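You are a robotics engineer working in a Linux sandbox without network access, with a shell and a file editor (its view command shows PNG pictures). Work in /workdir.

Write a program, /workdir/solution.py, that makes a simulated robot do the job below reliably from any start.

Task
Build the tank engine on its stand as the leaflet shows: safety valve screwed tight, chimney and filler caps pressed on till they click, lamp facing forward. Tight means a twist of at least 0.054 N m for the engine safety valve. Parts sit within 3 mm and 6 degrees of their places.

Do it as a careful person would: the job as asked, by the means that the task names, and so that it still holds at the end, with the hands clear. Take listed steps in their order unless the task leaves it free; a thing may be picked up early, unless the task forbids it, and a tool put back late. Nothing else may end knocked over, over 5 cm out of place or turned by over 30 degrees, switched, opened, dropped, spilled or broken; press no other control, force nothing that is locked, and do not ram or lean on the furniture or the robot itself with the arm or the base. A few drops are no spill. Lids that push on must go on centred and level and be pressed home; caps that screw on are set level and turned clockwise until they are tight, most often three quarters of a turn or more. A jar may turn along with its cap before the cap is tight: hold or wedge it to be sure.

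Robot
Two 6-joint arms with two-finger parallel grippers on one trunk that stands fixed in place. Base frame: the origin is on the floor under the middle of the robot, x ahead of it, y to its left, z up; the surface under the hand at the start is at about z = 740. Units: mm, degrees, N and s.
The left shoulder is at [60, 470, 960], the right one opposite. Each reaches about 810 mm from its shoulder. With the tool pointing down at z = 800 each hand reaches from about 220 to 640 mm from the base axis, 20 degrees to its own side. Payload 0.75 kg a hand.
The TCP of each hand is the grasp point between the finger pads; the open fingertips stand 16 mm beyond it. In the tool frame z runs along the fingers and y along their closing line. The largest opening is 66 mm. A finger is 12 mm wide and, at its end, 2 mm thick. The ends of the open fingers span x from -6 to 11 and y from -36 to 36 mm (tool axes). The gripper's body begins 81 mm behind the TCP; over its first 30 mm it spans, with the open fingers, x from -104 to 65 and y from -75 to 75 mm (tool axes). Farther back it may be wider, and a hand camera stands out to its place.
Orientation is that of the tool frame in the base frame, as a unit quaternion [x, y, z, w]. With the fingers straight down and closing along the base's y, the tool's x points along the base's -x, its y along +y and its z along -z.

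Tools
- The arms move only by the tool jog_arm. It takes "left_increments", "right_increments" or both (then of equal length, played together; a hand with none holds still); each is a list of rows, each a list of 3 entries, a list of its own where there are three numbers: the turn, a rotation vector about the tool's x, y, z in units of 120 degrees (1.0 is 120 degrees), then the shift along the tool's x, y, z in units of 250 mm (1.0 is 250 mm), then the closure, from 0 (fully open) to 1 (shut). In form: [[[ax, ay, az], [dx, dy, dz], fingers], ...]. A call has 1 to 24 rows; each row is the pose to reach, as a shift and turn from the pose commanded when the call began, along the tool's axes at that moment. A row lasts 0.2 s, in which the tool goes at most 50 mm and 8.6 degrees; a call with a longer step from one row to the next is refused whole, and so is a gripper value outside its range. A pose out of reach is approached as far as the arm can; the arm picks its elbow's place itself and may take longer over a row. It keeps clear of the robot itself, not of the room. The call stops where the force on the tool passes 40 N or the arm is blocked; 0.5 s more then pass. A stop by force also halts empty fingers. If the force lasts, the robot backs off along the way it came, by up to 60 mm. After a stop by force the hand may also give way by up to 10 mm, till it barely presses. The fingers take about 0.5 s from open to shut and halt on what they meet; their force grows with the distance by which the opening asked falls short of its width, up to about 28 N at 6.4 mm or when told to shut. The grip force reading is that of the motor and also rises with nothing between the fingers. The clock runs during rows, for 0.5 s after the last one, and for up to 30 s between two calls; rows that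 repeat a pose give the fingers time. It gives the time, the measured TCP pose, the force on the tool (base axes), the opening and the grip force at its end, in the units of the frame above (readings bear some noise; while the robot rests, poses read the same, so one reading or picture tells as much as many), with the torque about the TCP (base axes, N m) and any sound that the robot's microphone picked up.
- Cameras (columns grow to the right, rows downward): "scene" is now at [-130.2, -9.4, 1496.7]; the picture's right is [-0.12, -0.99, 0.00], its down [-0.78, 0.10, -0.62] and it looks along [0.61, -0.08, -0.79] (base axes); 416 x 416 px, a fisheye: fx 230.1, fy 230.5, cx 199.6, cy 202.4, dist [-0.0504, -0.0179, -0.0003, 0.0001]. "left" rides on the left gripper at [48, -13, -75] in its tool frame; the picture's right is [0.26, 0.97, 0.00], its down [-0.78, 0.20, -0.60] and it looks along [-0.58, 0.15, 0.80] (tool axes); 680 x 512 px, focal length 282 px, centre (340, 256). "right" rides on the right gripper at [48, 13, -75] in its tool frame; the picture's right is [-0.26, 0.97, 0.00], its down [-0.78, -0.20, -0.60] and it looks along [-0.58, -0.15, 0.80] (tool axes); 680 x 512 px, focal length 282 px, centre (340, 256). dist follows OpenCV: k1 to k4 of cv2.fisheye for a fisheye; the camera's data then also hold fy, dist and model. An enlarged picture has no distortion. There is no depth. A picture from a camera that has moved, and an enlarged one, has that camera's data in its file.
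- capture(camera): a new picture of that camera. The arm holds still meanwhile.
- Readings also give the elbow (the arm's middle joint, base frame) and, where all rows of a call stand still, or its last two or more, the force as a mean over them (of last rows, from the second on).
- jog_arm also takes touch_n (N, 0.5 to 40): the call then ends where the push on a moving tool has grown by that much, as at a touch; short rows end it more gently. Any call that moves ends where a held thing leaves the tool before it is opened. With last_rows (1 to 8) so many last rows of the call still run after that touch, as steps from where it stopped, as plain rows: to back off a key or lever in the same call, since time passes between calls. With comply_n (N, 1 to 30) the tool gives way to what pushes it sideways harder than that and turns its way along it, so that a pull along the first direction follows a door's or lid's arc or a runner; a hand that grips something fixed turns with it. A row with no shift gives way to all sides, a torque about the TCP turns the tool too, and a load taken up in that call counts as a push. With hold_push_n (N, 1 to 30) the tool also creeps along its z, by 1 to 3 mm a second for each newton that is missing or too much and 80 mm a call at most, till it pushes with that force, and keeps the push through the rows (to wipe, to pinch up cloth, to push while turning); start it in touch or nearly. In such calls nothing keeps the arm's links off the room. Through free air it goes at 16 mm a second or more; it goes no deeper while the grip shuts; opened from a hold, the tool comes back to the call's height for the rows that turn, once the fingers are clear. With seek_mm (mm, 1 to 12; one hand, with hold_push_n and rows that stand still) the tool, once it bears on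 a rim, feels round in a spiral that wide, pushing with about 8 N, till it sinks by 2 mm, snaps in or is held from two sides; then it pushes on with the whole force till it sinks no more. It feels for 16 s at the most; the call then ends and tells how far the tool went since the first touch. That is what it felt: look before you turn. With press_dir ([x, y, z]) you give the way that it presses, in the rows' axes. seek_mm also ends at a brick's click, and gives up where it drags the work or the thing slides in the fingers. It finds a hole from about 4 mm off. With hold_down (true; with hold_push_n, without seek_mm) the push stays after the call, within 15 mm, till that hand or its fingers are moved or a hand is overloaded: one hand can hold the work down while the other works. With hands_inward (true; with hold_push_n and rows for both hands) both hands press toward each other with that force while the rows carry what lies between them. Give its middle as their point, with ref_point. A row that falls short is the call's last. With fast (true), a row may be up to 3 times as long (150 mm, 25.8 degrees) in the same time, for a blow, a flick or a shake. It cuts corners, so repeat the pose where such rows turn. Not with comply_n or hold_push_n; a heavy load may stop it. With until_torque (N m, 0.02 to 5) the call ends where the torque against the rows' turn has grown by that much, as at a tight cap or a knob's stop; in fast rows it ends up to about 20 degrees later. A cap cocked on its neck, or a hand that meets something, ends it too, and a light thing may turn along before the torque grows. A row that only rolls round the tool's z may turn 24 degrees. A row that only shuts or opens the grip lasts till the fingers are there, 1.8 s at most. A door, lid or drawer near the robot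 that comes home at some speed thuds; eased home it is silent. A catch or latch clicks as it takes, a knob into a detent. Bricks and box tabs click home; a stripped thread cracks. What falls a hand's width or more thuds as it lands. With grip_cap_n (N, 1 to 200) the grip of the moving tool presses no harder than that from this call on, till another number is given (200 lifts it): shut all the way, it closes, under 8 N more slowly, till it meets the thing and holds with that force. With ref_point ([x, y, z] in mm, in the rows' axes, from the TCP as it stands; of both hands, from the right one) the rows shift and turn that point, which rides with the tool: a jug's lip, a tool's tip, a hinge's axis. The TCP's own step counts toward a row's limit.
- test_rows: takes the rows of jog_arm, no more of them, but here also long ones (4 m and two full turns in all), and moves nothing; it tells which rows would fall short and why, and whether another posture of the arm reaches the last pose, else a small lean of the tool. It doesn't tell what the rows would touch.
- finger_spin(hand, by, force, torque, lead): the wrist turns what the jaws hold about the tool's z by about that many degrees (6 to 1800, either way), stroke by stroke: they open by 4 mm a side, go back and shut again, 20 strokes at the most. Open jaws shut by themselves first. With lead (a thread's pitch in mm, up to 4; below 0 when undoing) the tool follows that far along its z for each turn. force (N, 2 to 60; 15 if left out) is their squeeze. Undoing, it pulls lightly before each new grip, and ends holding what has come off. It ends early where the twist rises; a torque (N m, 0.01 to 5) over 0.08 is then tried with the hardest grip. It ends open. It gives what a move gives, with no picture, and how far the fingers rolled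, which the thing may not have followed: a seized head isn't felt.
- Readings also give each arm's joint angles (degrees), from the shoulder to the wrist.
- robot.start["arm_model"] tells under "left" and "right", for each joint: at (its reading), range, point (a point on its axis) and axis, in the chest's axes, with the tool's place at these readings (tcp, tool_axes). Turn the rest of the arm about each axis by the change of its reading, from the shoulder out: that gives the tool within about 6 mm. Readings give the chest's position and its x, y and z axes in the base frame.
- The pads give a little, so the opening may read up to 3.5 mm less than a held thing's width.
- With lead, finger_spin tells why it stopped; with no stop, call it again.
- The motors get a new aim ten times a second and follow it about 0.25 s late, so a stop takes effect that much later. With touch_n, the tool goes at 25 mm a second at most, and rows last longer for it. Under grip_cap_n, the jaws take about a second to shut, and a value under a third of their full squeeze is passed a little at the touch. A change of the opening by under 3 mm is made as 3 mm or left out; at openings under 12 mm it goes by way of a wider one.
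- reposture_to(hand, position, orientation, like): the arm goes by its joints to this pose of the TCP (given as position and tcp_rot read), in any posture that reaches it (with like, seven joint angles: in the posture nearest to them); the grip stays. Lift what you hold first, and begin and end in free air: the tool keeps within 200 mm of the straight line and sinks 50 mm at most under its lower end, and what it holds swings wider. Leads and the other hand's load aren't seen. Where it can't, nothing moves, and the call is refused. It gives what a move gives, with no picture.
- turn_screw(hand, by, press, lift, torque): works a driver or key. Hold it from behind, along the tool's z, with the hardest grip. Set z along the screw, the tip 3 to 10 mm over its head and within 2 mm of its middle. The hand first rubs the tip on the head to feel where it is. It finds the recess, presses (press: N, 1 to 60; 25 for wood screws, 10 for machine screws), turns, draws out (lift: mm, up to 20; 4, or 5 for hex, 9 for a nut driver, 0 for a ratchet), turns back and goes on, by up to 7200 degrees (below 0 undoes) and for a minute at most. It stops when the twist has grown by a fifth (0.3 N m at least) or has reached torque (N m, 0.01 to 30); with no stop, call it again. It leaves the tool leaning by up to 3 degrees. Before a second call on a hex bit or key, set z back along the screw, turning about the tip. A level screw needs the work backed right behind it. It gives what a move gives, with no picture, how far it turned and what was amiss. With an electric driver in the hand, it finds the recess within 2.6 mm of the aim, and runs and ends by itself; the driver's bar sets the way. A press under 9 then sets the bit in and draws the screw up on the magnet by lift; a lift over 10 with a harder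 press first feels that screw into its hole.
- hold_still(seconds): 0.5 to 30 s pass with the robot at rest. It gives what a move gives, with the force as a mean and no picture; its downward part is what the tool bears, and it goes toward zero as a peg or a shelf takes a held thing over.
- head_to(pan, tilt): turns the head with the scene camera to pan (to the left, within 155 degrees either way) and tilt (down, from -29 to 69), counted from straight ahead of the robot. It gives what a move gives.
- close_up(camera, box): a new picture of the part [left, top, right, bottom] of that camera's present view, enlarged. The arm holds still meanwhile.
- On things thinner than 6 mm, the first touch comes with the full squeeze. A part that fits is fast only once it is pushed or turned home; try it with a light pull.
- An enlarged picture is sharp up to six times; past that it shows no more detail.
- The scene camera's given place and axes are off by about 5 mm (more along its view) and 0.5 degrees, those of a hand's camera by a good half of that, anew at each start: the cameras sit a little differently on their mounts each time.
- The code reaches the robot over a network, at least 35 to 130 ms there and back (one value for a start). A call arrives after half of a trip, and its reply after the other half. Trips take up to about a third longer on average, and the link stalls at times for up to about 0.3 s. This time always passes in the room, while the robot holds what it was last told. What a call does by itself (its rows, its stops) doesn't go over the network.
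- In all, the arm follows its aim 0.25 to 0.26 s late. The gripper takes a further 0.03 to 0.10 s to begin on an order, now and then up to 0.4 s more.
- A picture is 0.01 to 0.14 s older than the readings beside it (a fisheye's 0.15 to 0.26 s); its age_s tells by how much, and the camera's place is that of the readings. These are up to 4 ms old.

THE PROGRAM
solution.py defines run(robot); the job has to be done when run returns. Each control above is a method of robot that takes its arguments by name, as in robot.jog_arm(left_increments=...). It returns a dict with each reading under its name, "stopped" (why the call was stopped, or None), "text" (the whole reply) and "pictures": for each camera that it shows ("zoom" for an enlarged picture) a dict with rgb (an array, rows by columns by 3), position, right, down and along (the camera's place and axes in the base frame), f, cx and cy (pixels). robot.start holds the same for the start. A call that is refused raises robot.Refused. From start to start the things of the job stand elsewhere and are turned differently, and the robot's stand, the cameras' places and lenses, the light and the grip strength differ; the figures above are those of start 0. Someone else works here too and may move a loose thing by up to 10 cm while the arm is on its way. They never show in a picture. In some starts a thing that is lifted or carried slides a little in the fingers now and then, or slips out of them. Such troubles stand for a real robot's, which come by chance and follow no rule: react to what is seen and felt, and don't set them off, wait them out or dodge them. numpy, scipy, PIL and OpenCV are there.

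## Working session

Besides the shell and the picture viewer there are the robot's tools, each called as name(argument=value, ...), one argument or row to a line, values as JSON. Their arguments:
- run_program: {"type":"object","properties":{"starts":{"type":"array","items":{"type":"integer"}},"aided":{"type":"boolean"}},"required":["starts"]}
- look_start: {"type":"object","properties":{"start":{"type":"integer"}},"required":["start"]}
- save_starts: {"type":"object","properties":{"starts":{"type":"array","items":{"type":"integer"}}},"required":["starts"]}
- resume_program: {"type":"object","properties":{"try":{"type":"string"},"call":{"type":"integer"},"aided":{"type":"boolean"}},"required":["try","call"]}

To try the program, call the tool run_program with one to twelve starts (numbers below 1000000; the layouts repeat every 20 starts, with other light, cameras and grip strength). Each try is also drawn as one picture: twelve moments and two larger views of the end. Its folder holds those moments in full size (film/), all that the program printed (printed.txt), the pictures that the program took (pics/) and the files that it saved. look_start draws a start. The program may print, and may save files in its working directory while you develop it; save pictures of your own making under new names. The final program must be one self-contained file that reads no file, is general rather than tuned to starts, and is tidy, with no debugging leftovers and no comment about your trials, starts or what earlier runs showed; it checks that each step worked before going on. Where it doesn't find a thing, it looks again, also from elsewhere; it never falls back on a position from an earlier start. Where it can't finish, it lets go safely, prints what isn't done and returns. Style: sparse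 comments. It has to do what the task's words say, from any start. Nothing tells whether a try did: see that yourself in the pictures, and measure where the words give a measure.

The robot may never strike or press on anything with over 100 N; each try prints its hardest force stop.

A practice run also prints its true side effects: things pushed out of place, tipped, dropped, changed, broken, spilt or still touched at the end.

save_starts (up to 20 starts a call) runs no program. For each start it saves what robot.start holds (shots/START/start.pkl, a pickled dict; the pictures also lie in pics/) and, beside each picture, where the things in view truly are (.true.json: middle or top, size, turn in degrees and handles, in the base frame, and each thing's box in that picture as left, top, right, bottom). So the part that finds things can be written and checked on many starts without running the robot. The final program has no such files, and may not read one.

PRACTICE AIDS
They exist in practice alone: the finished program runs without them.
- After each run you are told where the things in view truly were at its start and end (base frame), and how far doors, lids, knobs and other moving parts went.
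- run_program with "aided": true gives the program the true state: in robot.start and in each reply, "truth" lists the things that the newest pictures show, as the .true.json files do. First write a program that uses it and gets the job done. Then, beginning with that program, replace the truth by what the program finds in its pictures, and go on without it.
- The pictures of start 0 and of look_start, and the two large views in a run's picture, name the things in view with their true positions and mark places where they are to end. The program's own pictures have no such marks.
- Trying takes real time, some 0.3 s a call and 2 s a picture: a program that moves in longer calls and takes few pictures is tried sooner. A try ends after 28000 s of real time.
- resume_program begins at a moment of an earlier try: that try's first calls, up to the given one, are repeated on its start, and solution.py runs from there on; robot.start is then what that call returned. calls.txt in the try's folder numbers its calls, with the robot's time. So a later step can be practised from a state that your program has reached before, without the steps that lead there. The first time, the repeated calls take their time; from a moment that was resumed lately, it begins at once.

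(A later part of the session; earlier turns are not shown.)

run_program(
  starts=[41,43,44,45,47,49,50,52,53,54,56,57],
  aided=true,
)

```text
start 41: the program ran to its end; ended at 1810 s after 1064 calls; force stops 1, the hardest at 40 N; side effects: none; picture: runs/034_start41/film.png
truly, at the start (base frame, mm): wheelset middle [514.0, 319.0, 765.0], turned 177.0 degrees; wheelset middle [327.0, 317.0, 765.0], turned -139.0 degrees; engine chassis middle [400.0, -78.0, 770.0], turned -94.0 degrees; side tank middle [460.0, 195.0, 767.0], turned -90.0 degrees; side tank middle [387.0, 158.0, 767.0], turned -102.0 degrees; smokebox middle [678.0, 195.0, 775.0], turned 42.0 degrees; engine boiler middle [590.0, 220.0, 782.0], turned -94.0 degrees; gas tank middle [563.0, -382.0, 773.0], turned -79.0 degrees; engine cab middle [774.0, -395.0, 782.0], turned -29.0 degrees; coal bunker middle [373.0, -277.0, 767.0], turned 178.0 degrees; cab roof middle [388.0, -466.0, 760.0], turned 56.0 degrees; steam dome middle [513.0, -330.0, 762.0], turned 101.0 degrees; sand dome middle [477.0, -417.0, 760.0], turned 172.0 degrees; footplate toolbox middle [376.0, -362.0, 758.0], turned -162.0 degrees; engine safety valve middle [654.0, 124.0, 748.0], turned 3.0 degrees; engine chimney middle [626.0, -334.0, 759.0], turned 116.0 degrees
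truly, at the end (base frame, mm): wheelset middle [489.0, 445.0, 761.0], turned 39.0 degrees; engine chassis middle [530.0, -78.0, 796.0], turned -90.0 degrees; side tank middle [565.0, -78.0, 828.0], turned -90.0 degrees; side tank middle [495.0, -78.0, 828.0], turned -90.0 degrees; smokebox middle [529.0, 3.0, 845.0], turned -90.0 degrees; engine boiler middle [529.0, -76.0, 843.0], turned -90.0 degrees; engine cab middle [530.0, -156.0, 852.0], turned 90.0 degrees; coal bunker middle [531.0, -189.0, 828.0], turned -90.0 degrees; cab roof middle [529.0, -156.0, 900.0], turned -90.0 degrees; steam dome middle [530.0, -72.0, 881.0], turned -123.0 degrees; sand dome middle [529.0, -39.0, 879.0], turned 135.0 degrees; head lamp middle [529.0, 33.0, 822.0], turned -89.0 degrees; engine safety valve middle [530.0, -109.0, 885.0], turned 45.0 degrees; engine chimney middle [529.0, 0.0, 895.0], turned -174.0 degrees; filler cap middle [564.0, -38.0, 845.0], turned 34.0 degrees
undone ['rear wheelset']

start 43: the program ran to its end; ended at 1777 s after 1043 calls; force stops 0; side effects: none; picture: runs/034_start43/film.png
truly, at the start (base frame, mm): wheelset middle [403.0, 310.0, 770.0], turned -47.0 degrees; wheelset middle [431.0, 20.0, 770.0], turned -8.0 degrees; engine chassis middle [335.0, 33.0, 765.0], turned 90.0 degrees; side tank middle [389.0, 253.0, 767.0], turned -179.0 degrees; side tank middle [495.0, 339.0, 767.0], turned 99.0 degrees; smokebox middle [695.0, 267.0, 775.0], turned 122.0 degrees; engine boiler middle [590.0, 270.0, 782.0], turned -93.0 degrees; gas tank middle [665.0, -236.0, 764.0], turned 61.0 degrees; engine cab middle [588.0, -259.0, 791.0], turned 157.0 degrees; coal bunker middle [476.0, -215.0, 767.0], turned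 -10.0 degrees; cab roof middle [354.0, -387.0, 761.0], turned -143.0 degrees; steam dome middle [315.0, -272.0, 753.0], turned -30.0 degrees; sand dome middle [297.0, -174.0, 750.0], turned 68.0 degrees; footplate toolbox middle [417.0, -139.0, 758.0], turned -179.0 degrees; engine safety valve middle [569.0, 152.0, 757.0], turned -20.0 degrees; engine chimney middle [696.0, -139.0, 750.0], turned 107.0 degrees
truly, at the end (base frame, mm): engine chassis middle [531.0, -27.0, 796.0], turned -91.0 degrees; side tank middle [565.0, -28.0, 828.0], turned -91.0 degrees; side tank middle [496.0, -26.0, 828.0], turned -91.0 degrees; smokebox middle [532.0, 54.0, 845.0], turned -91.0 degrees; engine boiler middle [531.0, -24.0, 843.0], turned -91.0 degrees; engine cab middle [530.0, -105.0, 852.0], turned 89.0 degrees; cab roof middle [529.0, -105.0, 900.0], turned 89.0 degrees; steam dome middle [531.0, -21.0, 881.0], turned -127.0 degrees; sand dome middle [531.0, 13.0, 879.0], turned -149.0 degrees; head lamp middle [532.0, 83.0, 822.0], turned -89.0 degrees; footplate toolbox middle [496.0, 56.0, 819.0], turned -91.0 degrees; engine safety valve middle [530.0, -57.0, 885.0], turned 132.0 degrees; engine chimney middle [532.0, 51.0, 895.0], turned -84.0 degrees; filler cap middle [566.0, 12.0, 845.0], turned -6.0 degrees; filler cap middle [497.0, 14.0, 845.0], turned 37.0 degrees
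undone []

start 44: the program ran to its end; ended at 1691 s after 966 calls; force stops 0; side effects: none; picture: runs/034_start44/film.png
truly, at the start (base frame, mm): wheelset middle [351.0, 159.0, 770.0], turned -145.0 degrees; wheelset middle [484.0, 224.0, 770.0], turned 176.0 degrees; engine chassis middle [313.0, -116.0, 770.0], turned 97.0 degrees; side tank middle [468.0, 81.0, 767.0], turned -171.0 degrees; side tank middle [375.0, 249.0, 767.0], turned -167.0 degrees; smokebox middle [624.0, 25.0, 765.0], turned -83.0 degrees; engine boiler middle [585.0, 233.0, 779.0], turned -15.0 degrees; gas tank middle [509.0, -487.0, 773.0], turned -82.0 degrees; engine cab middle [713.0, -422.0, 782.0], turned 37.0 degrees; coal bunker middle [400.0, -310.0, 767.0], turned 100.0 degrees; cab roof middle [301.0, -395.0, 761.0], turned 146.0 degrees; steam dome middle [444.0, -449.0, 762.0], turned -152.0 degrees; sand dome middle [388.0, -377.0, 760.0], turned 48.0 degrees; footplate toolbox middle [406.0, -189.0, 758.0], turned 109.0 degrees; engine safety valve middle [609.0, -255.0, 748.0], turned 162.0 degrees; filler cap middle [616.0, -325.0, 746.0], turned 156.0 degrees
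truly, at the end (base frame, mm): engine chassis middle [481.0, -128.0, 796.0], turned -89.0 degrees; side tank middle [515.0, -127.0, 828.0], turned -89.0 degrees; side tank middle [446.0, -128.0, 828.0], turned -89.0 degrees; smokebox middle [480.0, -47.0, 845.0], turned -89.0 degrees; engine boiler middle [481.0, -125.0, 843.0], turned -90.0 degrees; engine cab middle [481.0, -206.0, 852.0], turned 91.0 degrees; coal bunker middle [482.0, -239.0, 828.0], turned 91.0 degrees; cab roof middle [481.0, -206.0, 900.0], turned -89.0 degrees; head lamp middle [480.0, -17.0, 822.0], turned -90.0 degrees; footplate toolbox middle [444.0, -45.0, 819.0], turned 91.0 degrees; engine chimney middle [621.0, -63.0, 750.0], turned -180.0 degrees
undone ['chimney']

start 45: the program ran to its end; ended at 1473 s after 854 calls; force stops 0; side effects: none; picture: runs/034_start45/film.png
truly, at the start (base frame, mm): wheelset middle [288.0, 346.0, 765.0], turned 82.0 degrees; wheelset middle [342.0, 253.0, 770.0], turned 133.0 degrees; engine chassis middle [350.0, 72.0, 770.0], turned -94.0 degrees; side tank middle [413.0, 291.0, 767.0], turned -80.0 degrees; side tank middle [426.0, 419.0, 767.0], turned 160.0 degrees; smokebox middle [575.0, 210.0, 784.0], turned 11.0 degrees; engine boiler middle [635.0, 451.0, 760.0], turned 101.0 degrees; gas tank middle [698.0, -200.0, 764.0], turned -112.0 degrees; engine cab middle [679.0, -287.0, 782.0], turned 78.0 degrees; coal bunker middle [307.0, -116.0, 767.0], turned 5.0 degrees; cab roof middle [300.0, -249.0, 761.0], turned 7.0 degrees; steam dome middle [381.0, -209.0, 762.0], turned 92.0 degrees; sand dome middle [374.0, -337.0, 750.0], turned -44.0 degrees; head lamp middle [557.0, -134.0, 761.0], turned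 140.0 degrees; footplate toolbox middle [368.0, -136.0, 758.0], turned -38.0 degrees; engine safety valve middle [601.0, 297.0, 751.0], turned -92.0 degrees
truly, at the end (base frame, mm): engine chassis middle [479.0, 72.0, 796.0], turned -90.0 degrees; side tank middle [514.0, 72.0, 828.0], turned -90.0 degrees; side tank middle [445.0, 72.0, 828.0], turned -90.0 degrees; smokebox middle [480.0, 153.0, 845.0], turned -90.0 degrees; engine boiler middle [480.0, 75.0, 843.0], turned -91.0 degrees; engine cab middle [479.0, -6.0, 852.0], turned 90.0 degrees; coal bunker middle [479.0, -39.0, 828.0], turned -90.0 degrees; cab roof middle [479.0, -6.0, 900.0], turned -90.0 degrees; steam dome middle [480.0, 78.0, 881.0], turned -108.0 degrees; sand dome middle [480.0, 112.0, 879.0], turned 147.0 degrees; engine safety valve middle [479.0, 42.0, 885.0], turned 32.0 degrees; engine chimney middle [600.0, 12.0, 750.0], turned 178.0 degrees
undone ['chimney']

start 47: the program ran to its end; ended at 1894 s after 992 calls; force stops 0; side effects: none; picture: runs/034_start47/film.png
truly, at the start (base frame, mm): wheelset middle [465.0, 302.0, 770.0], turned -13.0 degrees; wheelset middle [373.0, 211.0, 770.0], turned -64.0 degrees; engine chassis middle [387.0, -16.0, 770.0], turned -94.0 degrees; side tank middle [387.0, 391.0, 767.0], turned 3.0 degrees; side tank middle [492.0, 410.0, 766.0], turned 69.0 degrees; smokebox middle [685.0, 129.0, 760.0], turned 31.0 degrees; engine boiler middle [591.0, 394.0, 779.0], turned 133.0 degrees; gas tank middle [547.0, -291.0, 773.0], turned 134.0 degrees; engine cab middle [615.0, -205.0, 791.0], turned 96.0 degrees; coal bunker middle [407.0, -222.0, 767.0], turned -63.0 degrees; cab roof middle [400.0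, -290.0, 761.0], turned -86.0 degrees; steam dome middle [443.0, -356.0, 762.0], turned -173.0 degrees; sand dome middle [316.0, -295.0, 755.0], turned 51.0 degrees; head lamp middle [618.0, -296.0, 761.0], turned 7.0 degrees; footplate toolbox middle [309.0, -242.0, 748.0], turned 67.0 degrees; engine safety valve middle [540.0, 216.0, 757.0], turned -123.0 degrees
truly, at the end (base frame, mm): engine chassis middle [530.0, 23.0, 796.0], turned -90.0 degrees; side tank middle [495.0, 23.0, 828.0], turned -90.0 degrees; side tank middle [564.0, 23.0, 828.0], turned -90.0 degrees; smokebox middle [529.0, 104.0, 845.0], turned -90.0 degrees; engine boiler middle [530.0, 26.0, 843.0], turned -90.0 degrees; engine cab middle [530.0, -55.0, 852.0], turned 90.0 degrees; cab roof middle [531.0, -55.0, 900.0], turned 90.0 degrees; steam dome middle [530.0, 29.0, 881.0], turned -179.0 degrees; sand dome middle [530.0, 63.0, 879.0], turned -90.0 degrees; footplate toolbox middle [494.0, 106.0, 819.0], turned -90.0 degrees; engine chimney middle [529.0, 101.0, 895.0], turned -140.0 degrees; filler cap middle [564.0, 63.0, 845.0], turned -148.0 degrees
undone []

start 49: the program ran to its end; ended at 999 s after 586 calls; force stops 2, the hardest at 40 N; side effects: none; picture: runs/034_start49/film.png
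truly, at the start (base frame, mm): wheelset middle [369.0, 203.0, 770.0], turned 136.0 degrees; wheelset middle [445.0, 317.0, 765.0], turned 40.0 degrees; engine chassis middle [400.0, -78.0, 770.0], turned -94.0 degrees; side tank middle [460.0, 195.0, 767.0], turned -90.0 degrees; side tank middle [515.0, 195.0, 767.0], turned -89.0 degrees; smokebox middle [590.0, 174.0, 784.0], turned -86.0 degrees; engine boiler middle [750.0, 218.0, 773.0], turned -123.0 degrees; gas tank middle [673.0, -337.0, 764.0], turned -44.0 degrees; engine cab middle [564.0, -320.0, 791.0], turned -45.0 degrees; coal bunker middle [323.0, -238.0, 766.0], turned 84.0 degrees; cab roof middle [359.0, -362.0, 761.0], turned -65.0 degrees; steam dome middle [441.0, -315.0, 762.0], turned -97.0 degrees; sand dome middle [476.0, -382.0, 760.0], turned 84.0 degrees; head lamp middle [632.0, 30.0, 761.0], turned -60.0 degrees; footplate toolbox middle [316.0, -176.0, 749.0], turned -74.0 degrees; engine safety valve middle [582.0, 277.0, 757.0], turned 46.0 degrees
truly, at the end (base frame, mm): engine chassis middle [502.0, -66.0, 797.0], turned -90.0 degrees; side tank middle [461.0, 195.0, 767.0], turned -90.0 degrees; side tank middle [516.0, 195.0, 767.0], turned -89.0 degrees; smokebox middle [590.0, 174.0, 784.0], turned -86.0 degrees; engine boiler middle [750.0, 218.0, 773.0], turned -123.0 degrees; engine cab middle [565.0, -320.0, 791.0], turned -45.0 degrees; coal bunker middle [322.0, -238.0, 765.0], turned 85.0 degrees; cab roof middle [360.0, -362.0, 761.0], turned -65.0 degrees; steam dome middle [442.0, -315.0, 762.0], turned -97.0 degrees; sand dome middle [477.0, -382.0, 760.0], turned 84.0 degrees; engine safety valve middle [583.0, 278.0, 757.0], turned 47.0 degrees; engine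 chimney middle [306.0, 5.0, 750.0], turned 173.0 degrees
undone ['chassis', 'toolbox', 'right tank', 'left tank', 'lamp', 'smokebox', 'boiler', 'safety valve', 'sand dome', 'steam dome', 'bunker', 'gas tank', 'cab', 'roof', 'right filler cap', 'left filler cap', 'chimney']

start 50: the program ran to its end; ended at 1669 s after 991 calls; force stops 0; side effects: none; picture: runs/034_start50/film.png
truly, at the start (base frame, mm): wheelset middle [305.0, 327.0, 770.0], turned 141.0 degrees; wheelset middle [335.0, 201.0, 771.0], turned -90.0 degrees; engine chassis middle [350.0, -28.0, 770.0], turned -94.0 degrees; side tank middle [410.0, 245.0, 767.0], turned -90.0 degrees; side tank middle [477.0, 216.0, 767.0], turned 89.0 degrees; smokebox middle [539.0, 168.0, 784.0], turned 139.0 degrees; engine boiler middle [619.0, 334.0, 779.0], turned -1.0 degrees; gas tank middle [499.0, -301.0, 773.0], turned 167.0 degrees; engine cab middle [705.0, -382.0, 782.0], turned 24.0 degrees; coal bunker middle [385.0, -213.0, 767.0], turned 131.0 degrees; cab roof middle [299.0, -345.0, 761.0], turned -68.0 degrees; steam dome middle [451.0, -385.0, 762.0], turned -156.0 degrees; head lamp middle [624.0, -201.0, 752.0], turned 114.0 degrees; footplate toolbox middle [328.0, -202.0, 758.0], turned 128.0 degrees; engine safety valve middle [602.0, 180.0, 748.0], turned 145.0 degrees; engine chimney middle [585.0, -52.0, 758.0], turned 8.0 degrees
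truly, at the end (base frame, mm): engine chassis middle [480.0, -27.0, 796.0], turned -90.0 degrees; side tank middle [514.0, -26.0, 828.0], turned -90.0 degrees; side tank middle [445.0, -27.0, 828.0], turned -90.0 degrees; smokebox middle [480.0, 53.0, 845.0], turned -90.0 degrees; engine boiler middle [479.0, -25.0, 843.0], turned -90.0 degrees; engine cab middle [480.0, -105.0, 852.0], turned 90.0 degrees; cab roof middle [479.0, -104.0, 900.0], turned 90.0 degrees; steam dome middle [479.0, -22.0, 881.0], turned 106.0 degrees; sand dome middle [479.0, 13.0, 879.0], turned 144.0 degrees; head lamp middle [480.0, 83.0, 822.0], turned -92.0 degrees; footplate toolbox middle [444.0, 55.0, 819.0], turned -90.0 degrees; engine chimney middle [480.0, 50.0, 895.0], turned -130.0 degrees; filler cap middle [514.0, 14.0, 845.0], turned 26.0 degrees; filler cap middle [445.0, 13.0, 845.0], turned -75.0 degrees
undone []

start 52: the program ran to its end; ended at 1538 s after 889 calls; force stops 0; side effects: none; picture: runs/034_start52/film.png
truly, at the start (base frame, mm): wheelset middle [462.0, 260.0, 770.0], turned 96.0 degrees; wheelset middle [361.0, 179.0, 770.0], turned 59.0 degrees; engine chassis middle [400.0, 22.0, 770.0], turned -94.0 degrees; side tank middle [458.0, 390.0, 767.0], turned -11.0 degrees; side tank middle [515.0, 295.0, 767.0], turned -89.0 degrees; smokebox middle [731.0, 301.0, 775.0], turned 169.0 degrees; engine boiler middle [590.0, 320.0, 782.0], turned -94.0 degrees; gas tank middle [724.0, -287.0, 764.0], turned 159.0 degrees; engine cab middle [548.0, -231.0, 791.0], turned 106.0 degrees; coal bunker middle [333.0, -158.0, 767.0], turned 35.0 degrees; cab roof middle [316.0, -344.0, 758.0], turned -176.0 degrees; steam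 dome middle [399.0, -184.0, 762.0], turned -41.0 degrees; sand dome middle [317.0, -215.0, 751.0], turned -104.0 degrees; footplate toolbox middle [450.0, -276.0, 758.0], turned 108.0 degrees; engine chimney middle [614.0, -327.0, 759.0], turned -96.0 degrees; filler cap middle [657.0, -163.0, 746.0], turned -62.0 degrees
truly, at the end (base frame, mm): engine chassis middle [532.0, 22.0, 796.0], turned -90.0 degrees; side tank middle [497.0, 23.0, 828.0], turned -91.0 degrees; side tank middle [566.0, 22.0, 828.0], turned -90.0 degrees; smokebox middle [532.0, 103.0, 845.0], turned -90.0 degrees; engine boiler middle [532.0, 25.0, 843.0], turned -90.0 degrees; engine cab middle [531.0, -55.0, 852.0], turned 90.0 degrees; coal bunker middle [532.0, -89.0, 828.0], turned -90.0 degrees; cab roof middle [531.0, -55.0, 900.0], turned 90.0 degrees; steam dome middle [531.0, 28.0, 881.0], turned 121.0 degrees; head lamp middle [532.0, 133.0, 822.0], turned -89.0 degrees; footplate toolbox middle [496.0, 105.0, 819.0], turned 90.0 degrees; engine safety valve middle [532.0, -8.0, 885.0], turned 138.0 degrees; engine chimney middle [532.0, 100.0, 895.0], turned -164.0 degrees; filler cap middle [566.0, 62.0, 845.0], turned -62.0 degrees; filler cap middle [497.0, 63.0, 845.0], turned -41.0 degrees
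undone []

start 53: the program ran to its end; ended at 1976 s after 1102 calls; force stops 0; side effects: none; picture: runs/034_start53/film.png
truly, at the start (base frame, mm): wheelset middle [329.0, 467.0, 765.0], turned 8.0 degrees; wheelset middle [373.0, 249.0, 770.0], turned 0.0 degrees; engine chassis middle [350.0, 72.0, 770.0], turned -94.0 degrees; side tank middle [410.0, 345.0, 767.0], turned -90.0 degrees; side tank middle [477.0, 358.0, 767.0], turned 83.0 degrees; smokebox middle [635.0, 293.0, 760.0], turned -131.0 degrees; engine boiler middle [620.0, 403.0, 779.0], turned 175.0 degrees; gas tank middle [522.0, -357.0, 753.0], turned -176.0 degrees; engine cab middle [535.0, -130.0, 791.0], turned -94.0 degrees; coal bunker middle [250.0, -284.0, 749.0], turned -167.0 degrees; cab roof middle [336.0, -150.0, 761.0], turned -18.0 degrees; steam dome middle [265.0, -195.0, 757.0], turned -87.0 degrees; footplate toolbox middle [415.0, -257.0, 758.0], turned 91.0 degrees; engine safety valve middle [533.0, 461.0, 750.0], turned 176.0 degrees; engine chimney middle [613.0, 58.0, 750.0], turned 73.0 degrees; filler cap middle [615.0, -10.0, 746.0], turned -37.0 degrees
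truly, at the end (base frame, mm): engine chassis middle [480.0, 72.0, 796.0], turned -89.0 degrees; side tank middle [446.0, 73.0, 828.0], turned -89.0 degrees; side tank middle [514.0, 73.0, 828.0], turned -89.0 degrees; smokebox middle [479.0, 153.0, 845.0], turned -90.0 degrees; engine boiler middle [480.0, 75.0, 843.0], turned -90.0 degrees; engine cab middle [481.0, -5.0, 852.0], turned -89.0 degrees; coal bunker middle [481.0, -39.0, 828.0], turned 90.0 degrees; cab roof middle [481.0, -5.0, 900.0], turned -89.0 degrees; steam dome middle [480.0, 79.0, 881.0], turned -180.0 degrees; sand dome middle [480.0, 112.0, 879.0], turned -62.0 degrees; head lamp middle [478.0, 183.0, 822.0], turned -89.0 degrees; footplate toolbox middle [443.0, 155.0, 819.0], turned -89.0 degrees; engine safety valve middle [480.0, 42.0, 885.0], turned -9.0 degrees; engine chimney middle [479.0, 150.0, 895.0], turned 16.0 degrees; filler cap middle [514.0, 113.0, 845.0], turned -101.0 degrees
undone []

start 54: the program ran to its end; ended at 1665 s after 968 calls; force stops 0; side effects: none; picture: runs/034_start54/film.png
truly, at the start (base frame, mm): wheelset middle [361.0, 164.0, 770.0], turned -133.0 degrees; wheelset middle [322.0, 65.0, 765.0], turned 149.0 degrees; engine chassis middle [400.0, -178.0, 770.0], turned -94.0 degrees; side tank middle [460.0, 95.0, 767.0], turned -90.0 degrees; side tank middle [491.0, 216.0, 765.0], turned -103.0 degrees; smokebox middle [669.0, -39.0, 775.0], turned 2.0 degrees; engine boiler middle [630.0, 185.0, 779.0], turned -112.0 degrees; gas tank middle [699.0, -517.0, 764.0], turned -78.0 degrees; engine cab middle [585.0, -380.0, 791.0], turned -94.0 degrees; coal bunker middle [404.0, -504.0, 767.0], turned -3.0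 degrees; cab roof middle [485.0, -474.0, 761.0], turned -163.0 degrees; steam dome middle [356.0, -575.0, 757.0], turned -12.0 degrees; sand dome middle [337.0, -470.0, 760.0], turned -34.0 degrees; head lamp middle [661.0, -95.0, 747.0], turned -89.0 degrees; footplate toolbox middle [342.0, -431.0, 758.0], turned 170.0 degrees; engine safety valve middle [564.0, 123.0, 757.0], turned 102.0 degrees
truly, at the end (base frame, mm): wheelset middle [531.0, -225.0, 784.0], turned 90.0 degrees; engine chassis middle [531.0, -178.0, 796.0], turned -89.0 degrees; side tank middle [496.0, -178.0, 828.0], turned -90.0 degrees; side tank middle [565.0, -177.0, 828.0], turned -89.0 degrees; smokebox middle [529.0, -97.0, 845.0], turned -89.0 degrees; engine boiler middle [531.0, -175.0, 843.0], turned -90.0 degrees; engine cab middle [531.0, -255.0, 852.0], turned -89.0 degrees; coal bunker middle [532.0, -289.0, 828.0], turned -89.0 degrees; cab roof middle [532.0, -255.0, 900.0], turned 91.0 degrees; steam dome middle [531.0, -172.0, 881.0], turned 134.0 degrees; sand dome middle [531.0, -138.0, 879.0], turned 167.0 degrees; engine safety valve middle [531.0, -208.0, 885.0], turned 67.0 degrees; engine chimney middle [529.0, -100.0, 895.0], turned 165.0 degrees; filler cap middle [564.0, -137.0, 845.0], turned 102.0 degrees
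undone []

start 56: the program ran to its end; ended at 1733 s after 1124 calls; force stops 1, the hardest at 40 N; side effects: none; picture: runs/034_start56/film.png
truly, at the start (base frame, mm): wheelset middle [325.0, 276.0, 765.0], turned 114.0 degrees; wheelset middle [380.0, 99.0, 770.0], turned 57.0 degrees; engine chassis middle [400.0, -78.0, 770.0], turned -94.0 degrees; side tank middle [471.0, 129.0, 767.0], turned -82.0 degrees; side tank middle [515.0, 195.0, 767.0], turned -89.0 degrees; smokebox middle [666.0, 205.0, 780.0], turned -128.0 degrees; engine boiler middle [542.0, 307.0, 779.0], turned 165.0 degrees; gas tank middle [610.0, -335.0, 773.0], turned -171.0 degrees; engine cab middle [689.0, -143.0, 779.0], turned -6.0 degrees; coal bunker middle [500.0, -286.0, 767.0], turned 153.0 degrees; cab roof middle [410.0, -417.0, 761.0], turned -140.0 degrees; steam dome middle [344.0, -327.0, 762.0], turned -9.0 degrees; sand dome middle [526.0, -346.0, 760.0], turned 178.0 degrees; head lamp middle [771.0, -365.0, 752.0], turned -171.0 degrees; footplate toolbox middle [396.0, -244.0, 758.0], turned 89.0 degrees; engine chimney middle [622.0, -479.0, 750.0], turned -96.0 degrees
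truly, at the end (base frame, mm): engine chassis middle [529.0, -79.0, 796.0], turned -90.0 degrees; side tank middle [494.0, -78.0, 828.0], turned -90.0 degrees; side tank middle [564.0, -79.0, 828.0], turned -90.0 degrees; smokebox middle [530.0, 3.0, 845.0], turned -90.0 degrees; engine boiler middle [529.0, -76.0, 843.0], turned -90.0 degrees; engine cab middle [528.0, -156.0, 852.0], turned -90.0 degrees; cab roof middle [528.0, -156.0, 900.0], turned -90.0 degrees; steam dome middle [528.0, -73.0, 881.0], turned 166.0 degrees; sand dome middle [528.0, -39.0, 879.0], turned 101.0 degrees; head lamp middle [529.0, 32.0, 822.0], turned -91.0 degrees; footplate toolbox middle [494.0, 5.0, 819.0], turned -90.0 degrees; engine safety valve middle [529.0, -109.0, 885.0], turned 87.0 degrees; engine chimney middle [530.0, 0.0, 895.0], turned -97.0 degrees; filler cap middle [494.0, -37.0, 846.0], turned -47.0 degrees; filler cap middle [564.0, -38.0, 846.0], turned -87.0 degrees
undone []

start 57: the program ran to its end; ended at 1827 s after 1101 calls; force stops 2, the hardest at 40 N; side effects: none; picture: runs/034_start57/film.png
truly, at the start (base frame, mm): wheelset middle [359.0, 190.0, 770.0], turned 120.0 degrees; wheelset middle [332.0, 407.0, 761.0], turned 93.0 degrees; engine chassis middle [400.0, -78.0, 770.0], turned -94.0 degrees; side tank middle [505.0, 100.0, 767.0], turned 11.0 degrees; side tank middle [487.0, 257.0, 767.0], turned 146.0 degrees; smokebox middle [720.0, 189.0, 775.0], turned 50.0 degrees; engine boiler middle [607.0, 306.0, 779.0], turned -26.0 degrees; gas tank middle [591.0, -365.0, 773.0], turned 13.0 degrees; engine cab middle [757.0, -358.0, 782.0], turned 94.0 degrees; coal bunker middle [317.0, -325.0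, 764.0], turned -130.0 degrees; cab roof middle [375.0, -416.0, 761.0], turned 0.0 degrees; steam dome middle [366.0, -254.0, 762.0], turned 161.0 degrees; sand dome middle [418.0, -326.0, 760.0], turned -37.0 degrees; footplate toolbox middle [456.0, -472.0, 754.0], turned -54.0 degrees; engine safety valve middle [669.0, 84.0, 748.0], turned 97.0 degrees; engine chimney middle [630.0, -357.0, 759.0], turned 180.0 degrees
truly, at the end (base frame, mm): wheelset middle [529.0, -125.0, 784.0], turned 90.0 degrees; engine chassis middle [530.0, -78.0, 796.0], turned -90.0 degrees; side tank middle [495.0, -77.0, 828.0], turned -91.0 degrees; side tank middle [564.0, -78.0, 828.0], turned -90.0 degrees; smokebox middle [530.0, 2.0, 845.0], turned -91.0 degrees; engine boiler middle [530.0, -76.0, 843.0], turned -90.0 degrees; gas tank middle [529.0, -155.0, 834.0], turned 165.0 degrees; engine cab middle [529.0, -156.0, 852.0], turned 89.0 degrees; coal bunker middle [529.0, -189.0, 828.0], turned 89.0 degrees; cab roof middle [528.0, -156.0, 900.0], turned 89.0 degrees; steam dome middle [529.0, -73.0, 881.0], turned 102.0 degrees; sand dome middle [530.0, -38.0, 879.0], turned 177.0 degrees; head lamp middle [531.0, 33.0, 822.0], turned -90.0 degrees; footplate toolbox middle [494.0, 5.0, 819.0], turned -90.0 degrees; engine safety valve middle [529.0, -108.0, 885.0], turned 103.0 degrees; engine chimney middle [530.0, 0.0, 895.0], turned -171.0 degrees
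undone []
```

```bash
cd /workdir && for s in 41 43 44 45 47 49 50 52 53 54 56 57; do echo "== $s"; grep -E ">>>|BUG|NOT SEATED|RELIEVE|stopped|crack|thud" runs/034_start$s/trace.txt | cut -c1-170 | awk '{k=$0; sub(/^[0-9]+ [0-9]+s/,"",k); if(k!=p)print; p=k}'; done
```

```text
== 41
154 258s >>> rear wheelset: there is no way to bring the rear wheelset to its place
249 403s    ! jog_arm ['stopped in row 5 (right hand): the held thing left the tool; the commanded pose is now the measured one']
249 403s >>> right tank: the right arm stopped: stopped in row 5 (right hand): the held thing left the tool; the commanded pose is now the measured one
959 1624s >>> right filler cap: the right filler cap didn't click
975 1650s    ! jog_arm ['stopped in row 5 (right hand): the force on the tool passed its limit at 40 N (the readings are from after the stop); the commanded pose is now t
975 1650s >>> right filler cap: the right arm stopped: stopped in row 5 (right hand): the force on the tool passed its limit at 40 N (the readings are from after the stop
== 43
722 1252s    ! jog_arm ['stopped in row 5 (right hand): the held thing left the tool; the commanded pose is now the measured one']
722 1252s >>> bunker: the right arm stopped: stopped in row 5 (right hand): the held thing left the tool; the commanded pose is now the measured one
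818 1382s >>> cab: something is in the hand's way
880 1479s >>> roof: the roof didn't go down
== 44
265 372s >>> lamp: the lamp isn't where it was
309 440s >>> smokebox: the fingers missed the smokebox
335 510s    RELIEVE [-43.7, 63.7, 50.3, 40.7, 26.7, 118.3] [-43.6, 43.8, 44.6, 25.2, 103.8, 134.1] 0.67 -1.37
440 695s    ! jog_arm ['stopped in row 5 (right hand): the held thing left the tool; the commanded pose is now the measured one']
440 695s >>> safety valve: the right arm stopped: stopped in row 5 (right hand): the held thing left the tool; the commanded pose is now the measured one
758 1290s >>> cab: something is in the hand's way
759 1292s    ! jog_arm ['stopped in row 5 (right hand): the held thing left the tool; the commanded pose is now the measured one']
759 1292s >>> cab: the right arm stopped: stopped in row 5 (right hand): the held thing left the tool; the commanded pose is now the measured one
940 1624s    ! jog_arm ['stopped in row 4 (right hand): the held thing left the tool; the commanded pose is now the measured one']
940 1624s >>> chimney: the right arm stopped: stopped in row 4 (right hand): the held thing left the tool; the commanded pose is now the measured one
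945 1630s >>> chimney: there is no way to bring the chimney to its place
== 45
826 1403s >>> chimney: the chimney isn't where it was
829 1406s >>> chimney: there is no way to bring the chimney to its place
== 47
89 132s >>> smokebox: the fingers didn't get round the smokebox
100 161s    RELIEVE [-33.4, 67.7, 44.1, 33.7, 28.7, -42.7] [-33.4, 47.3, 45.5, 18.0, 104.7, -28.0] 0.87 -1.20
== 49
103 152s >>> left filler cap: the fingers didn't get round the cap
128 211s    ! jog_arm ['stopped in row 5 (right hand): the force on the tool passed its limit at 40 N (the readings are from after the stop); the commanded pose is now th
128 211s >>> left filler cap: the right arm stopped: stopped in row 5 (right hand): the force on the tool passed its limit at 40 N (the readings are from after the stop);
144 240s >>> right filler cap: the fingers didn't get round the cap
156 266s    ! jog_arm ['stopped in row 2 (right hand): the force on the tool passed its limit at 40 N (the readings are from after the stop); the commanded pose is now th
156 266s >>> right filler cap: the right arm stopped: stopped in row 2 (right hand): the force on the tool passed its limit at 40 N (the readings are from after the stop)
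313 504s NOT SEATED chassis m 0.83 [0.8, -3.0, -0.2] [-0.1, 0.1, -0.1] hd 89 views 2 truth-me [5.1, 6.5, -0.5] t0 y-90.0 cpu 120 wall 900
327 537s    RELIEVE [28.7, 46.7, 78.0, 59.4, 46.7, 77.7] [28.9, 27.0, 44.7, 80.7, 114.9, 102.5] 0.64 -2.23
350 576s    ! jog_arm ['stopped in row 5 (right hand): the held thing left the tool; the commanded pose is now the measured one']
350 576s >>> chassis: the right arm stopped: stopped in row 5 (right hand): the held thing left the tool; the commanded pose is now the measured one
363 595s >>> chassis: the fingers missed the chassis
377 632s >>> chassis: the chassis isn't where it was
419 701s >>> chassis: the chassis didn't go down
441 736s    ! jog_arm ['stopped in row 5 (right hand): the held thing left the tool; the commanded pose is now the measured one']
441 736s >>> chassis: the right arm stopped: stopped in row 5 (right hand): the held thing left the tool; the commanded pose is now the measured one
489 821s >>> chassis: the chassis isn't in sight
579 984s    RELIEVE [34.3, 44.8, 69.8, 24.8, 51.5, 108.9] [34.9, 25.7, 44.6, 47.8, 120.4, 137.8] 0.84 -2.30
579 984s >>> chassis: the chassis didn't go down
== 50
== 52
== 53
330 544s >>> left tank: the fingers didn't get round the tank
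377 624s >>> left tank: the left tank didn't go down
396 658s >>> left tank: the tank slipped out of the fingers
397 660s    ! jog_arm ['stopped in row 1 (left hand): the held thing left the tool; the commanded pose is now the measured one']
981 1708s >>> right filler cap: the fingers didn't get round the cap
== 54
144 281s    RELIEVE [35.6, 65.2, 43.8, -11.8, 20.4, -162.8] [35.5, 45.5, 43.9, -40.1, 100.1, -143.6] 1.03 -1.16
167 328s >>> lamp: the fingers didn't get round the lamp
== 56
355 495s NOT SEATED lamp m 0.82 [1.1, -0.1, 1.0] [0.2, 0.1, 4.3] hd 95 views 2 truth-me [5.5, -3.9, -1.0] t0 y-85.0 cpu 58 wall 837
382 524s NOT SEATED lamp m 0.80 [-0.1, 0.4, -0.1] [-0.0, -0.2, 6.0] hd 96 views 2 truth-me [6.0, -3.2, -0.2] t0 y-83.0 cpu 61 wall 893
411 557s NOT SEATED lamp m 0.80 [1.5, -0.0, 0.4] [0.2, 0.1, 5.0] hd 95 views 2 truth-me [6.2, -4.2, -0.7] t0 y-85.0 cpu 64 wall 948
438 590s NOT SEATED lamp m 0.84 [-0.3, 0.0, -0.1] [0.4, -0.1, 5.9] hd 96 views 2 truth-me [5.5, -3.6, -0.3] t0 y-83.0 cpu 67 wall 1004
981 1498s NOT SEATED right filler cap m 0.73 [0.7, -0.2, 1.4] [-0.2, 0.3, -0.4] hd 14 views 2 truth-me [107.0, 180.6, -100.2] t0 y-40.0 cpu 155 wall 2553
1005 1534s NOT SEATED right filler cap m 0.68 [-0.8, 1.3, 1.6] [-0.3, -0.2, -0.2] hd 16 views 3 truth-me [6.6, -1.9, -0.2] t0 y-86.0 cpu 157 wall 2621
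1018 1556s    ! jog_arm ['stopped in row 5 (right hand): the force on the tool passed its limit at 40 N (the readings are from after the stop); the commanded pose is now 
1018 1556s >>> right filler cap: the right arm stopped: stopped in row 5 (right hand): the force on the tool passed its limit at 40 N (the readings are from after the sto
== 57
386 614s    RELIEVE [-29.2, 60.0, 52.7, 41.8, 24.3, 136.0] [-29.3, 39.5, 44.9, 25.3, 95.8, 166.5] 0.62 -1.52
454 731s    ! jog_arm ['stopped in row 5 (right hand): the held thing left the tool; the commanded pose is now the measured one']
454 731s >>> boiler: the right arm stopped: stopped in row 5 (right hand): the held thing left the tool; the commanded pose is now the measured one
505 812s >>> safety valve: the fingers missed the valve
551 895s >>> safety valve: the fingers didn't get round the valve
927 1543s >>> roof: the roof didn't go down
986 1638s    ! jog_arm ['stopped in row 4 (right hand): the force on the tool passed its limit at 40 N (the readings are from after the stop); the commanded pose is now t
986 1638s >>> right filler cap: the right arm stopped: stopped in row 4 (right hand): the force on the tool passed its limit at 40 N (the readings are from after the stop
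1009 1670s    ! jog_arm ['stopped in row 5 (right hand): the force on the tool passed its limit at 40 N (the readings are from after the stop); the commanded pose is now 
1009 1670s >>> right filler cap: the right arm stopped: stopped in row 5 (right hand): the force on the tool passed its limit at 40 N (the readings are from after the sto
```

```bash
cd /workdir && for s in 41 43 44 45 47 50 52 53 54 56 57; do echo "== $s"; grep -E "FULLGRIP|SEATED safety| press " runs/034_start$s/trace.txt | sed 's/cpu.*//; s/views.*truth-me//' | cut -c1-130; done
```

```text
== 41
631 1091s SEATED safety valve m 0.66 [-0.3, -0.1, 1.2] [-0.1, -0.8, 0.1] hd -75  [-2.3, -4.7, 0.9] t0 y45.0 
682 1207s SEATED safety valve m 0.68 [-0.3, 0.1, 0.8] [-0.1, -0.8, -0.4] hd -75  [-1.9, -4.9, 1.1] t0 y45.0 
682 1207s FULLGRIP begins
704 1241s SEATED safety valve m 0.65 [-0.2, 0.3, 0.9] [-0.8, -0.5, -0.2] hd -74  [-1.8, -4.8, 1.1] t0 y45.0 
704 1241s FULLGRIP True
958 1621s    press False [-1.5, 0.1, -0.4] calls 6
993 1683s    press True [4.5, -1.1, 2.0] calls 6
1023 1750s    press True [0.9, -0.2, -1.7] calls 2
1058 1799s    press True [0.1, -0.4, -2.9] calls 3
== 43
563 958s SEATED safety valve m 0.63 [0.0, 0.7, 1.0] [-0.3, -0.5, 0.3] hd 13  [-2.1, 2.8, 0.5] t0 y132.0 
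610 1082s SEATED safety valve m 0.63 [-0.1, 0.4, 1.0] [-0.9, -0.2, -0.1] hd 12  [-3.0, 2.7, 0.5] t0 y132.0 
610 1082s FULLGRIP begins
629 1117s SEATED safety valve m 0.63 [-0.2, 0.5, 1.1] [-0.7, 0.1, 0.2] hd 12  [-2.7, 2.9, 0.4] t0 y132.0 
629 1117s FULLGRIP True
934 1570s    press True [-0.7, 0.5, -1.2] calls 3
982 1667s    press True [0.0, 0.3, -1.5] calls 3
1038 1769s    press True [0.3, -0.6, -1.2] calls 4
== 44
546 931s SEATED safety valve m 0.57 [-0.2, 0.1, 1.2] [0.0, -0.7, -0.4] hd -113  [-1.9, 1.9, 0.8] t0 y68.0 
587 1032s SEATED safety valve m 0.60 [0.3, 0.2, 1.3] [-0.4, 0.8, -0.3] hd -110  [-2.0, 0.1, 0.4] t0 y68.0 
587 1032s FULLGRIP begins
628 1125s SEATED safety valve m 0.58 [0.1, 0.5, 0.9] [-0.8, 0.8, -0.1] hd -112  [-2.6, 1.1, 0.7] t0 y68.0 
628 1125s FULLGRIP True
866 1459s    press True [3.6, 2.2, 3.1] calls 2
922 1599s    press True [1.7, 1.0, -1.5] calls 2
== 45
491 836s SEATED safety valve m 0.54 [-0.0, 0.0, 0.3] [-0.2, 0.4, -0.3] hd -29  [-4.2, -6.1, 0.3] t0 y32.0 
512 874s SEATED safety valve m 0.63 [-0.0, 0.4, 1.0] [-0.8, -0.1, 0.0] hd -27  [-3.8, -5.3, -0.6] t0 y32.0 
512 874s FULLGRIP begins
559 985s SEATED safety valve m 0.62 [-0.0, 0.3, 0.9] [-0.6, 0.1, -0.3] hd -28  [-3.9, -5.7, -0.3] t0 y32.0 
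559 985s FULLGRIP True
776 1307s    press True [2.9, -1.2, 0.6] calls 2
817 1385s    press True [2.9, -1.9, 1.2] calls 3
== 47
562 1032s SEATED safety valve m 0.59 [0.2, 0.5, 1.2] [-0.8, 0.5, -0.5] hd -72  [0.1, 6.0, 0.1] t0 y46.0 
643 1263s SEATED safety valve m 0.61 [0.4, 0.2, 1.1] [-0.5, 0.7, 0.0] hd -73  [-0.5, 5.9, 0.2] t0 y46.0 
643 1263s FULLGRIP begins
703 1439s SEATED safety valve m 0.62 [0.1, 0.8, 1.0] [-1.2, -0.1, 0.0] hd -76  [0.4, 6.1, 0.2] t0 y45.0 
703 1439s FULLGRIP True
925 1771s    press True [-0.6, 0.2, -1.1] calls 2
955 1836s    press True [-0.1, -0.3, -3.3] calls 3
986 1882s    press True [-1.7, -0.5, -13.0] calls 4
== 50
611 1087s SEATED safety valve m 0.63 [-0.2, 0.0, 0.8] [-0.7, -1.1, 0.4] hd 156  [-4.6, -4.7, 0.7] t0 y156.0 
635 1124s SEATED safety valve m 0.65 [-0.0, 0.1, 0.5] [-0.6, -1.1, 0.4] hd 157  [-4.5, -4.6, 0.9] t0 y156.0 
635 1124s FULLGRIP begins
661 1162s SEATED safety valve m 0.64 [-0.2, -0.1, 1.1] [-0.5, -1.0, -0.1] hd 156  [-4.2, -4.5, 0.2] t0 y156.0 
661 1162s FULLGRIP True
904 1516s    press True [-1.2, 0.8, -1.3] calls 2
949 1613s    press True [1.4, -2.4, 2.0] calls 2
983 1658s    press True [0.3, -0.5, -5.1] calls 3
== 52
525 935s SEATED safety valve m 0.65 [-0.1, 0.3, 0.4] [-0.6, -0.8, 0.2] hd 18  [-4.3, -2.5, 1.5] t0 y137.0 
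546 977s SEATED safety valve m 0.62 [-0.3, 0.4, 1.0] [-0.8, -0.5, 0.5] hd 17  [-3.8, -2.2, 0.7] t0 y137.0 
546 977s FULLGRIP begins
566 1016s SEATED safety valve m 0.63 [-0.2, 0.1, 0.8] [-0.7, -0.6, -0.4] hd 18  [-4.0, -1.8, 0.5] t0 y138.0 
566 1016s FULLGRIP True
810 1397s    press True [5.7, -3.1, 4.7] calls 6
854 1484s    press True [2.7, -1.5, -1.3] calls 4
883 1527s    press True [0.1, -0.1, -1.1] calls 3
== 53
687 1218s SEATED safety valve m 0.60 [0.5, -0.0, 1.2] [-0.6, 0.7, -0.0] hd 112  [7.3, 1.9, -0.1] t0 y-9.0 
736 1336s SEATED safety valve m 0.58 [-0.2, 0.3, 0.2] [-0.3, 0.1, 0.0] hd 110  [7.8, 3.0, 0.9] t0 y-9.0 
736 1336s FULLGRIP begins
758 1376s SEATED safety valve m 0.60 [0.0, 0.5, 1.3] [-0.9, 0.3, -0.3] hd 111  [7.5, 2.8, -0.1] t0 y-9.0 
758 1376s FULLGRIP True
1031 1846s    press True [-0.7, -0.0, -1.0] calls 3
1072 1936s    press True [-0.4, 0.2, -1.1] calls 2
1097 1969s    press True [-0.3, -0.3, -1.3] calls 4
== 54
600 1077s SEATED safety valve m 0.60 [-0.1, 0.4, 0.4] [-0.4, 0.1, 0.0] hd 7  [-1.9, -1.1, 0.7] t0 y67.0 
620 1108s SEATED safety valve m 0.60 [0.3, 0.6, 1.2] [-0.8, 1.0, -0.2] hd 8  [-1.8, -0.9, -0.2] t0 y67.0 
620 1108s FULLGRIP begins
662 1202s SEATED safety valve m 0.62 [0.2, 0.7, 1.0] [-0.7, 0.7, -0.4] hd 6  [-1.9, -0.7, 0.2] t0 y67.0 
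662 1202s FULLGRIP True
897 1542s    press True [4.6, 2.1, 2.5] calls 2
934 1615s    press True [0.7, 0.4, -1.4] calls 2
963 1656s    press True [-0.1, -1.0, -3.2] calls 3
== 56
653 987s SEATED safety valve m 0.61 [-0.1, 0.2, 0.5] [-0.4, -0.1, 0.3] hd -35  [5.1, -2.9, 0.4] t0 y87.0 
676 1023s SEATED safety valve m 0.64 [-0.2, 0.6, 0.9] [-0.9, -0.5, 0.3] hd -35  [5.6, -2.1, -0.2] t0 y87.0 
676 1023s FULLGRIP begins
698 1055s SEATED safety valve m 0.62 [-0.3, 0.2, 1.0] [-0.6, -1.0, 0.4] hd -35  [5.6, -1.9, -0.6] t0 y87.0 
698 1055s FULLGRIP True
973 1481s    press True [0.3, 0.1, 0.1] calls 2
996 1520s    press False [8.5, -2.8, 12.9] calls 6
1038 1591s    press False [-4.5, -1.2, 1.0] calls 6
1118 1722s    press True [0.3, -0.4, -3.9] calls 2
== 57
667 1149s SEATED safety valve m 0.53 [-0.7, 0.6, 0.8] [-0.3, 0.8, 0.0] hd 41  [5.0, 0.4, -0.6] t0 y103.0 
689 1184s SEATED safety valve m 0.63 [-0.4, 0.2, 1.3] [-0.6, -1.0, -0.2] hd 42  [5.0, 1.0, -1.7] t0 y103.0 
689 1184s FULLGRIP begins
731 1275s SEATED safety valve m 0.65 [-0.3, 0.1, 1.0] [-0.5, -0.8, -0.2] hd 41  [4.7, 1.1, -1.3] t0 y103.0 
731 1275s FULLGRIP True
1025 1695s    press True [-5.7, -0.8, -1.0] calls 6
1062 1768s    press True [1.4, 0.8, -1.0] calls 3
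1095 1817s    press True [-0.8, -0.7, -2.9] calls 4
```

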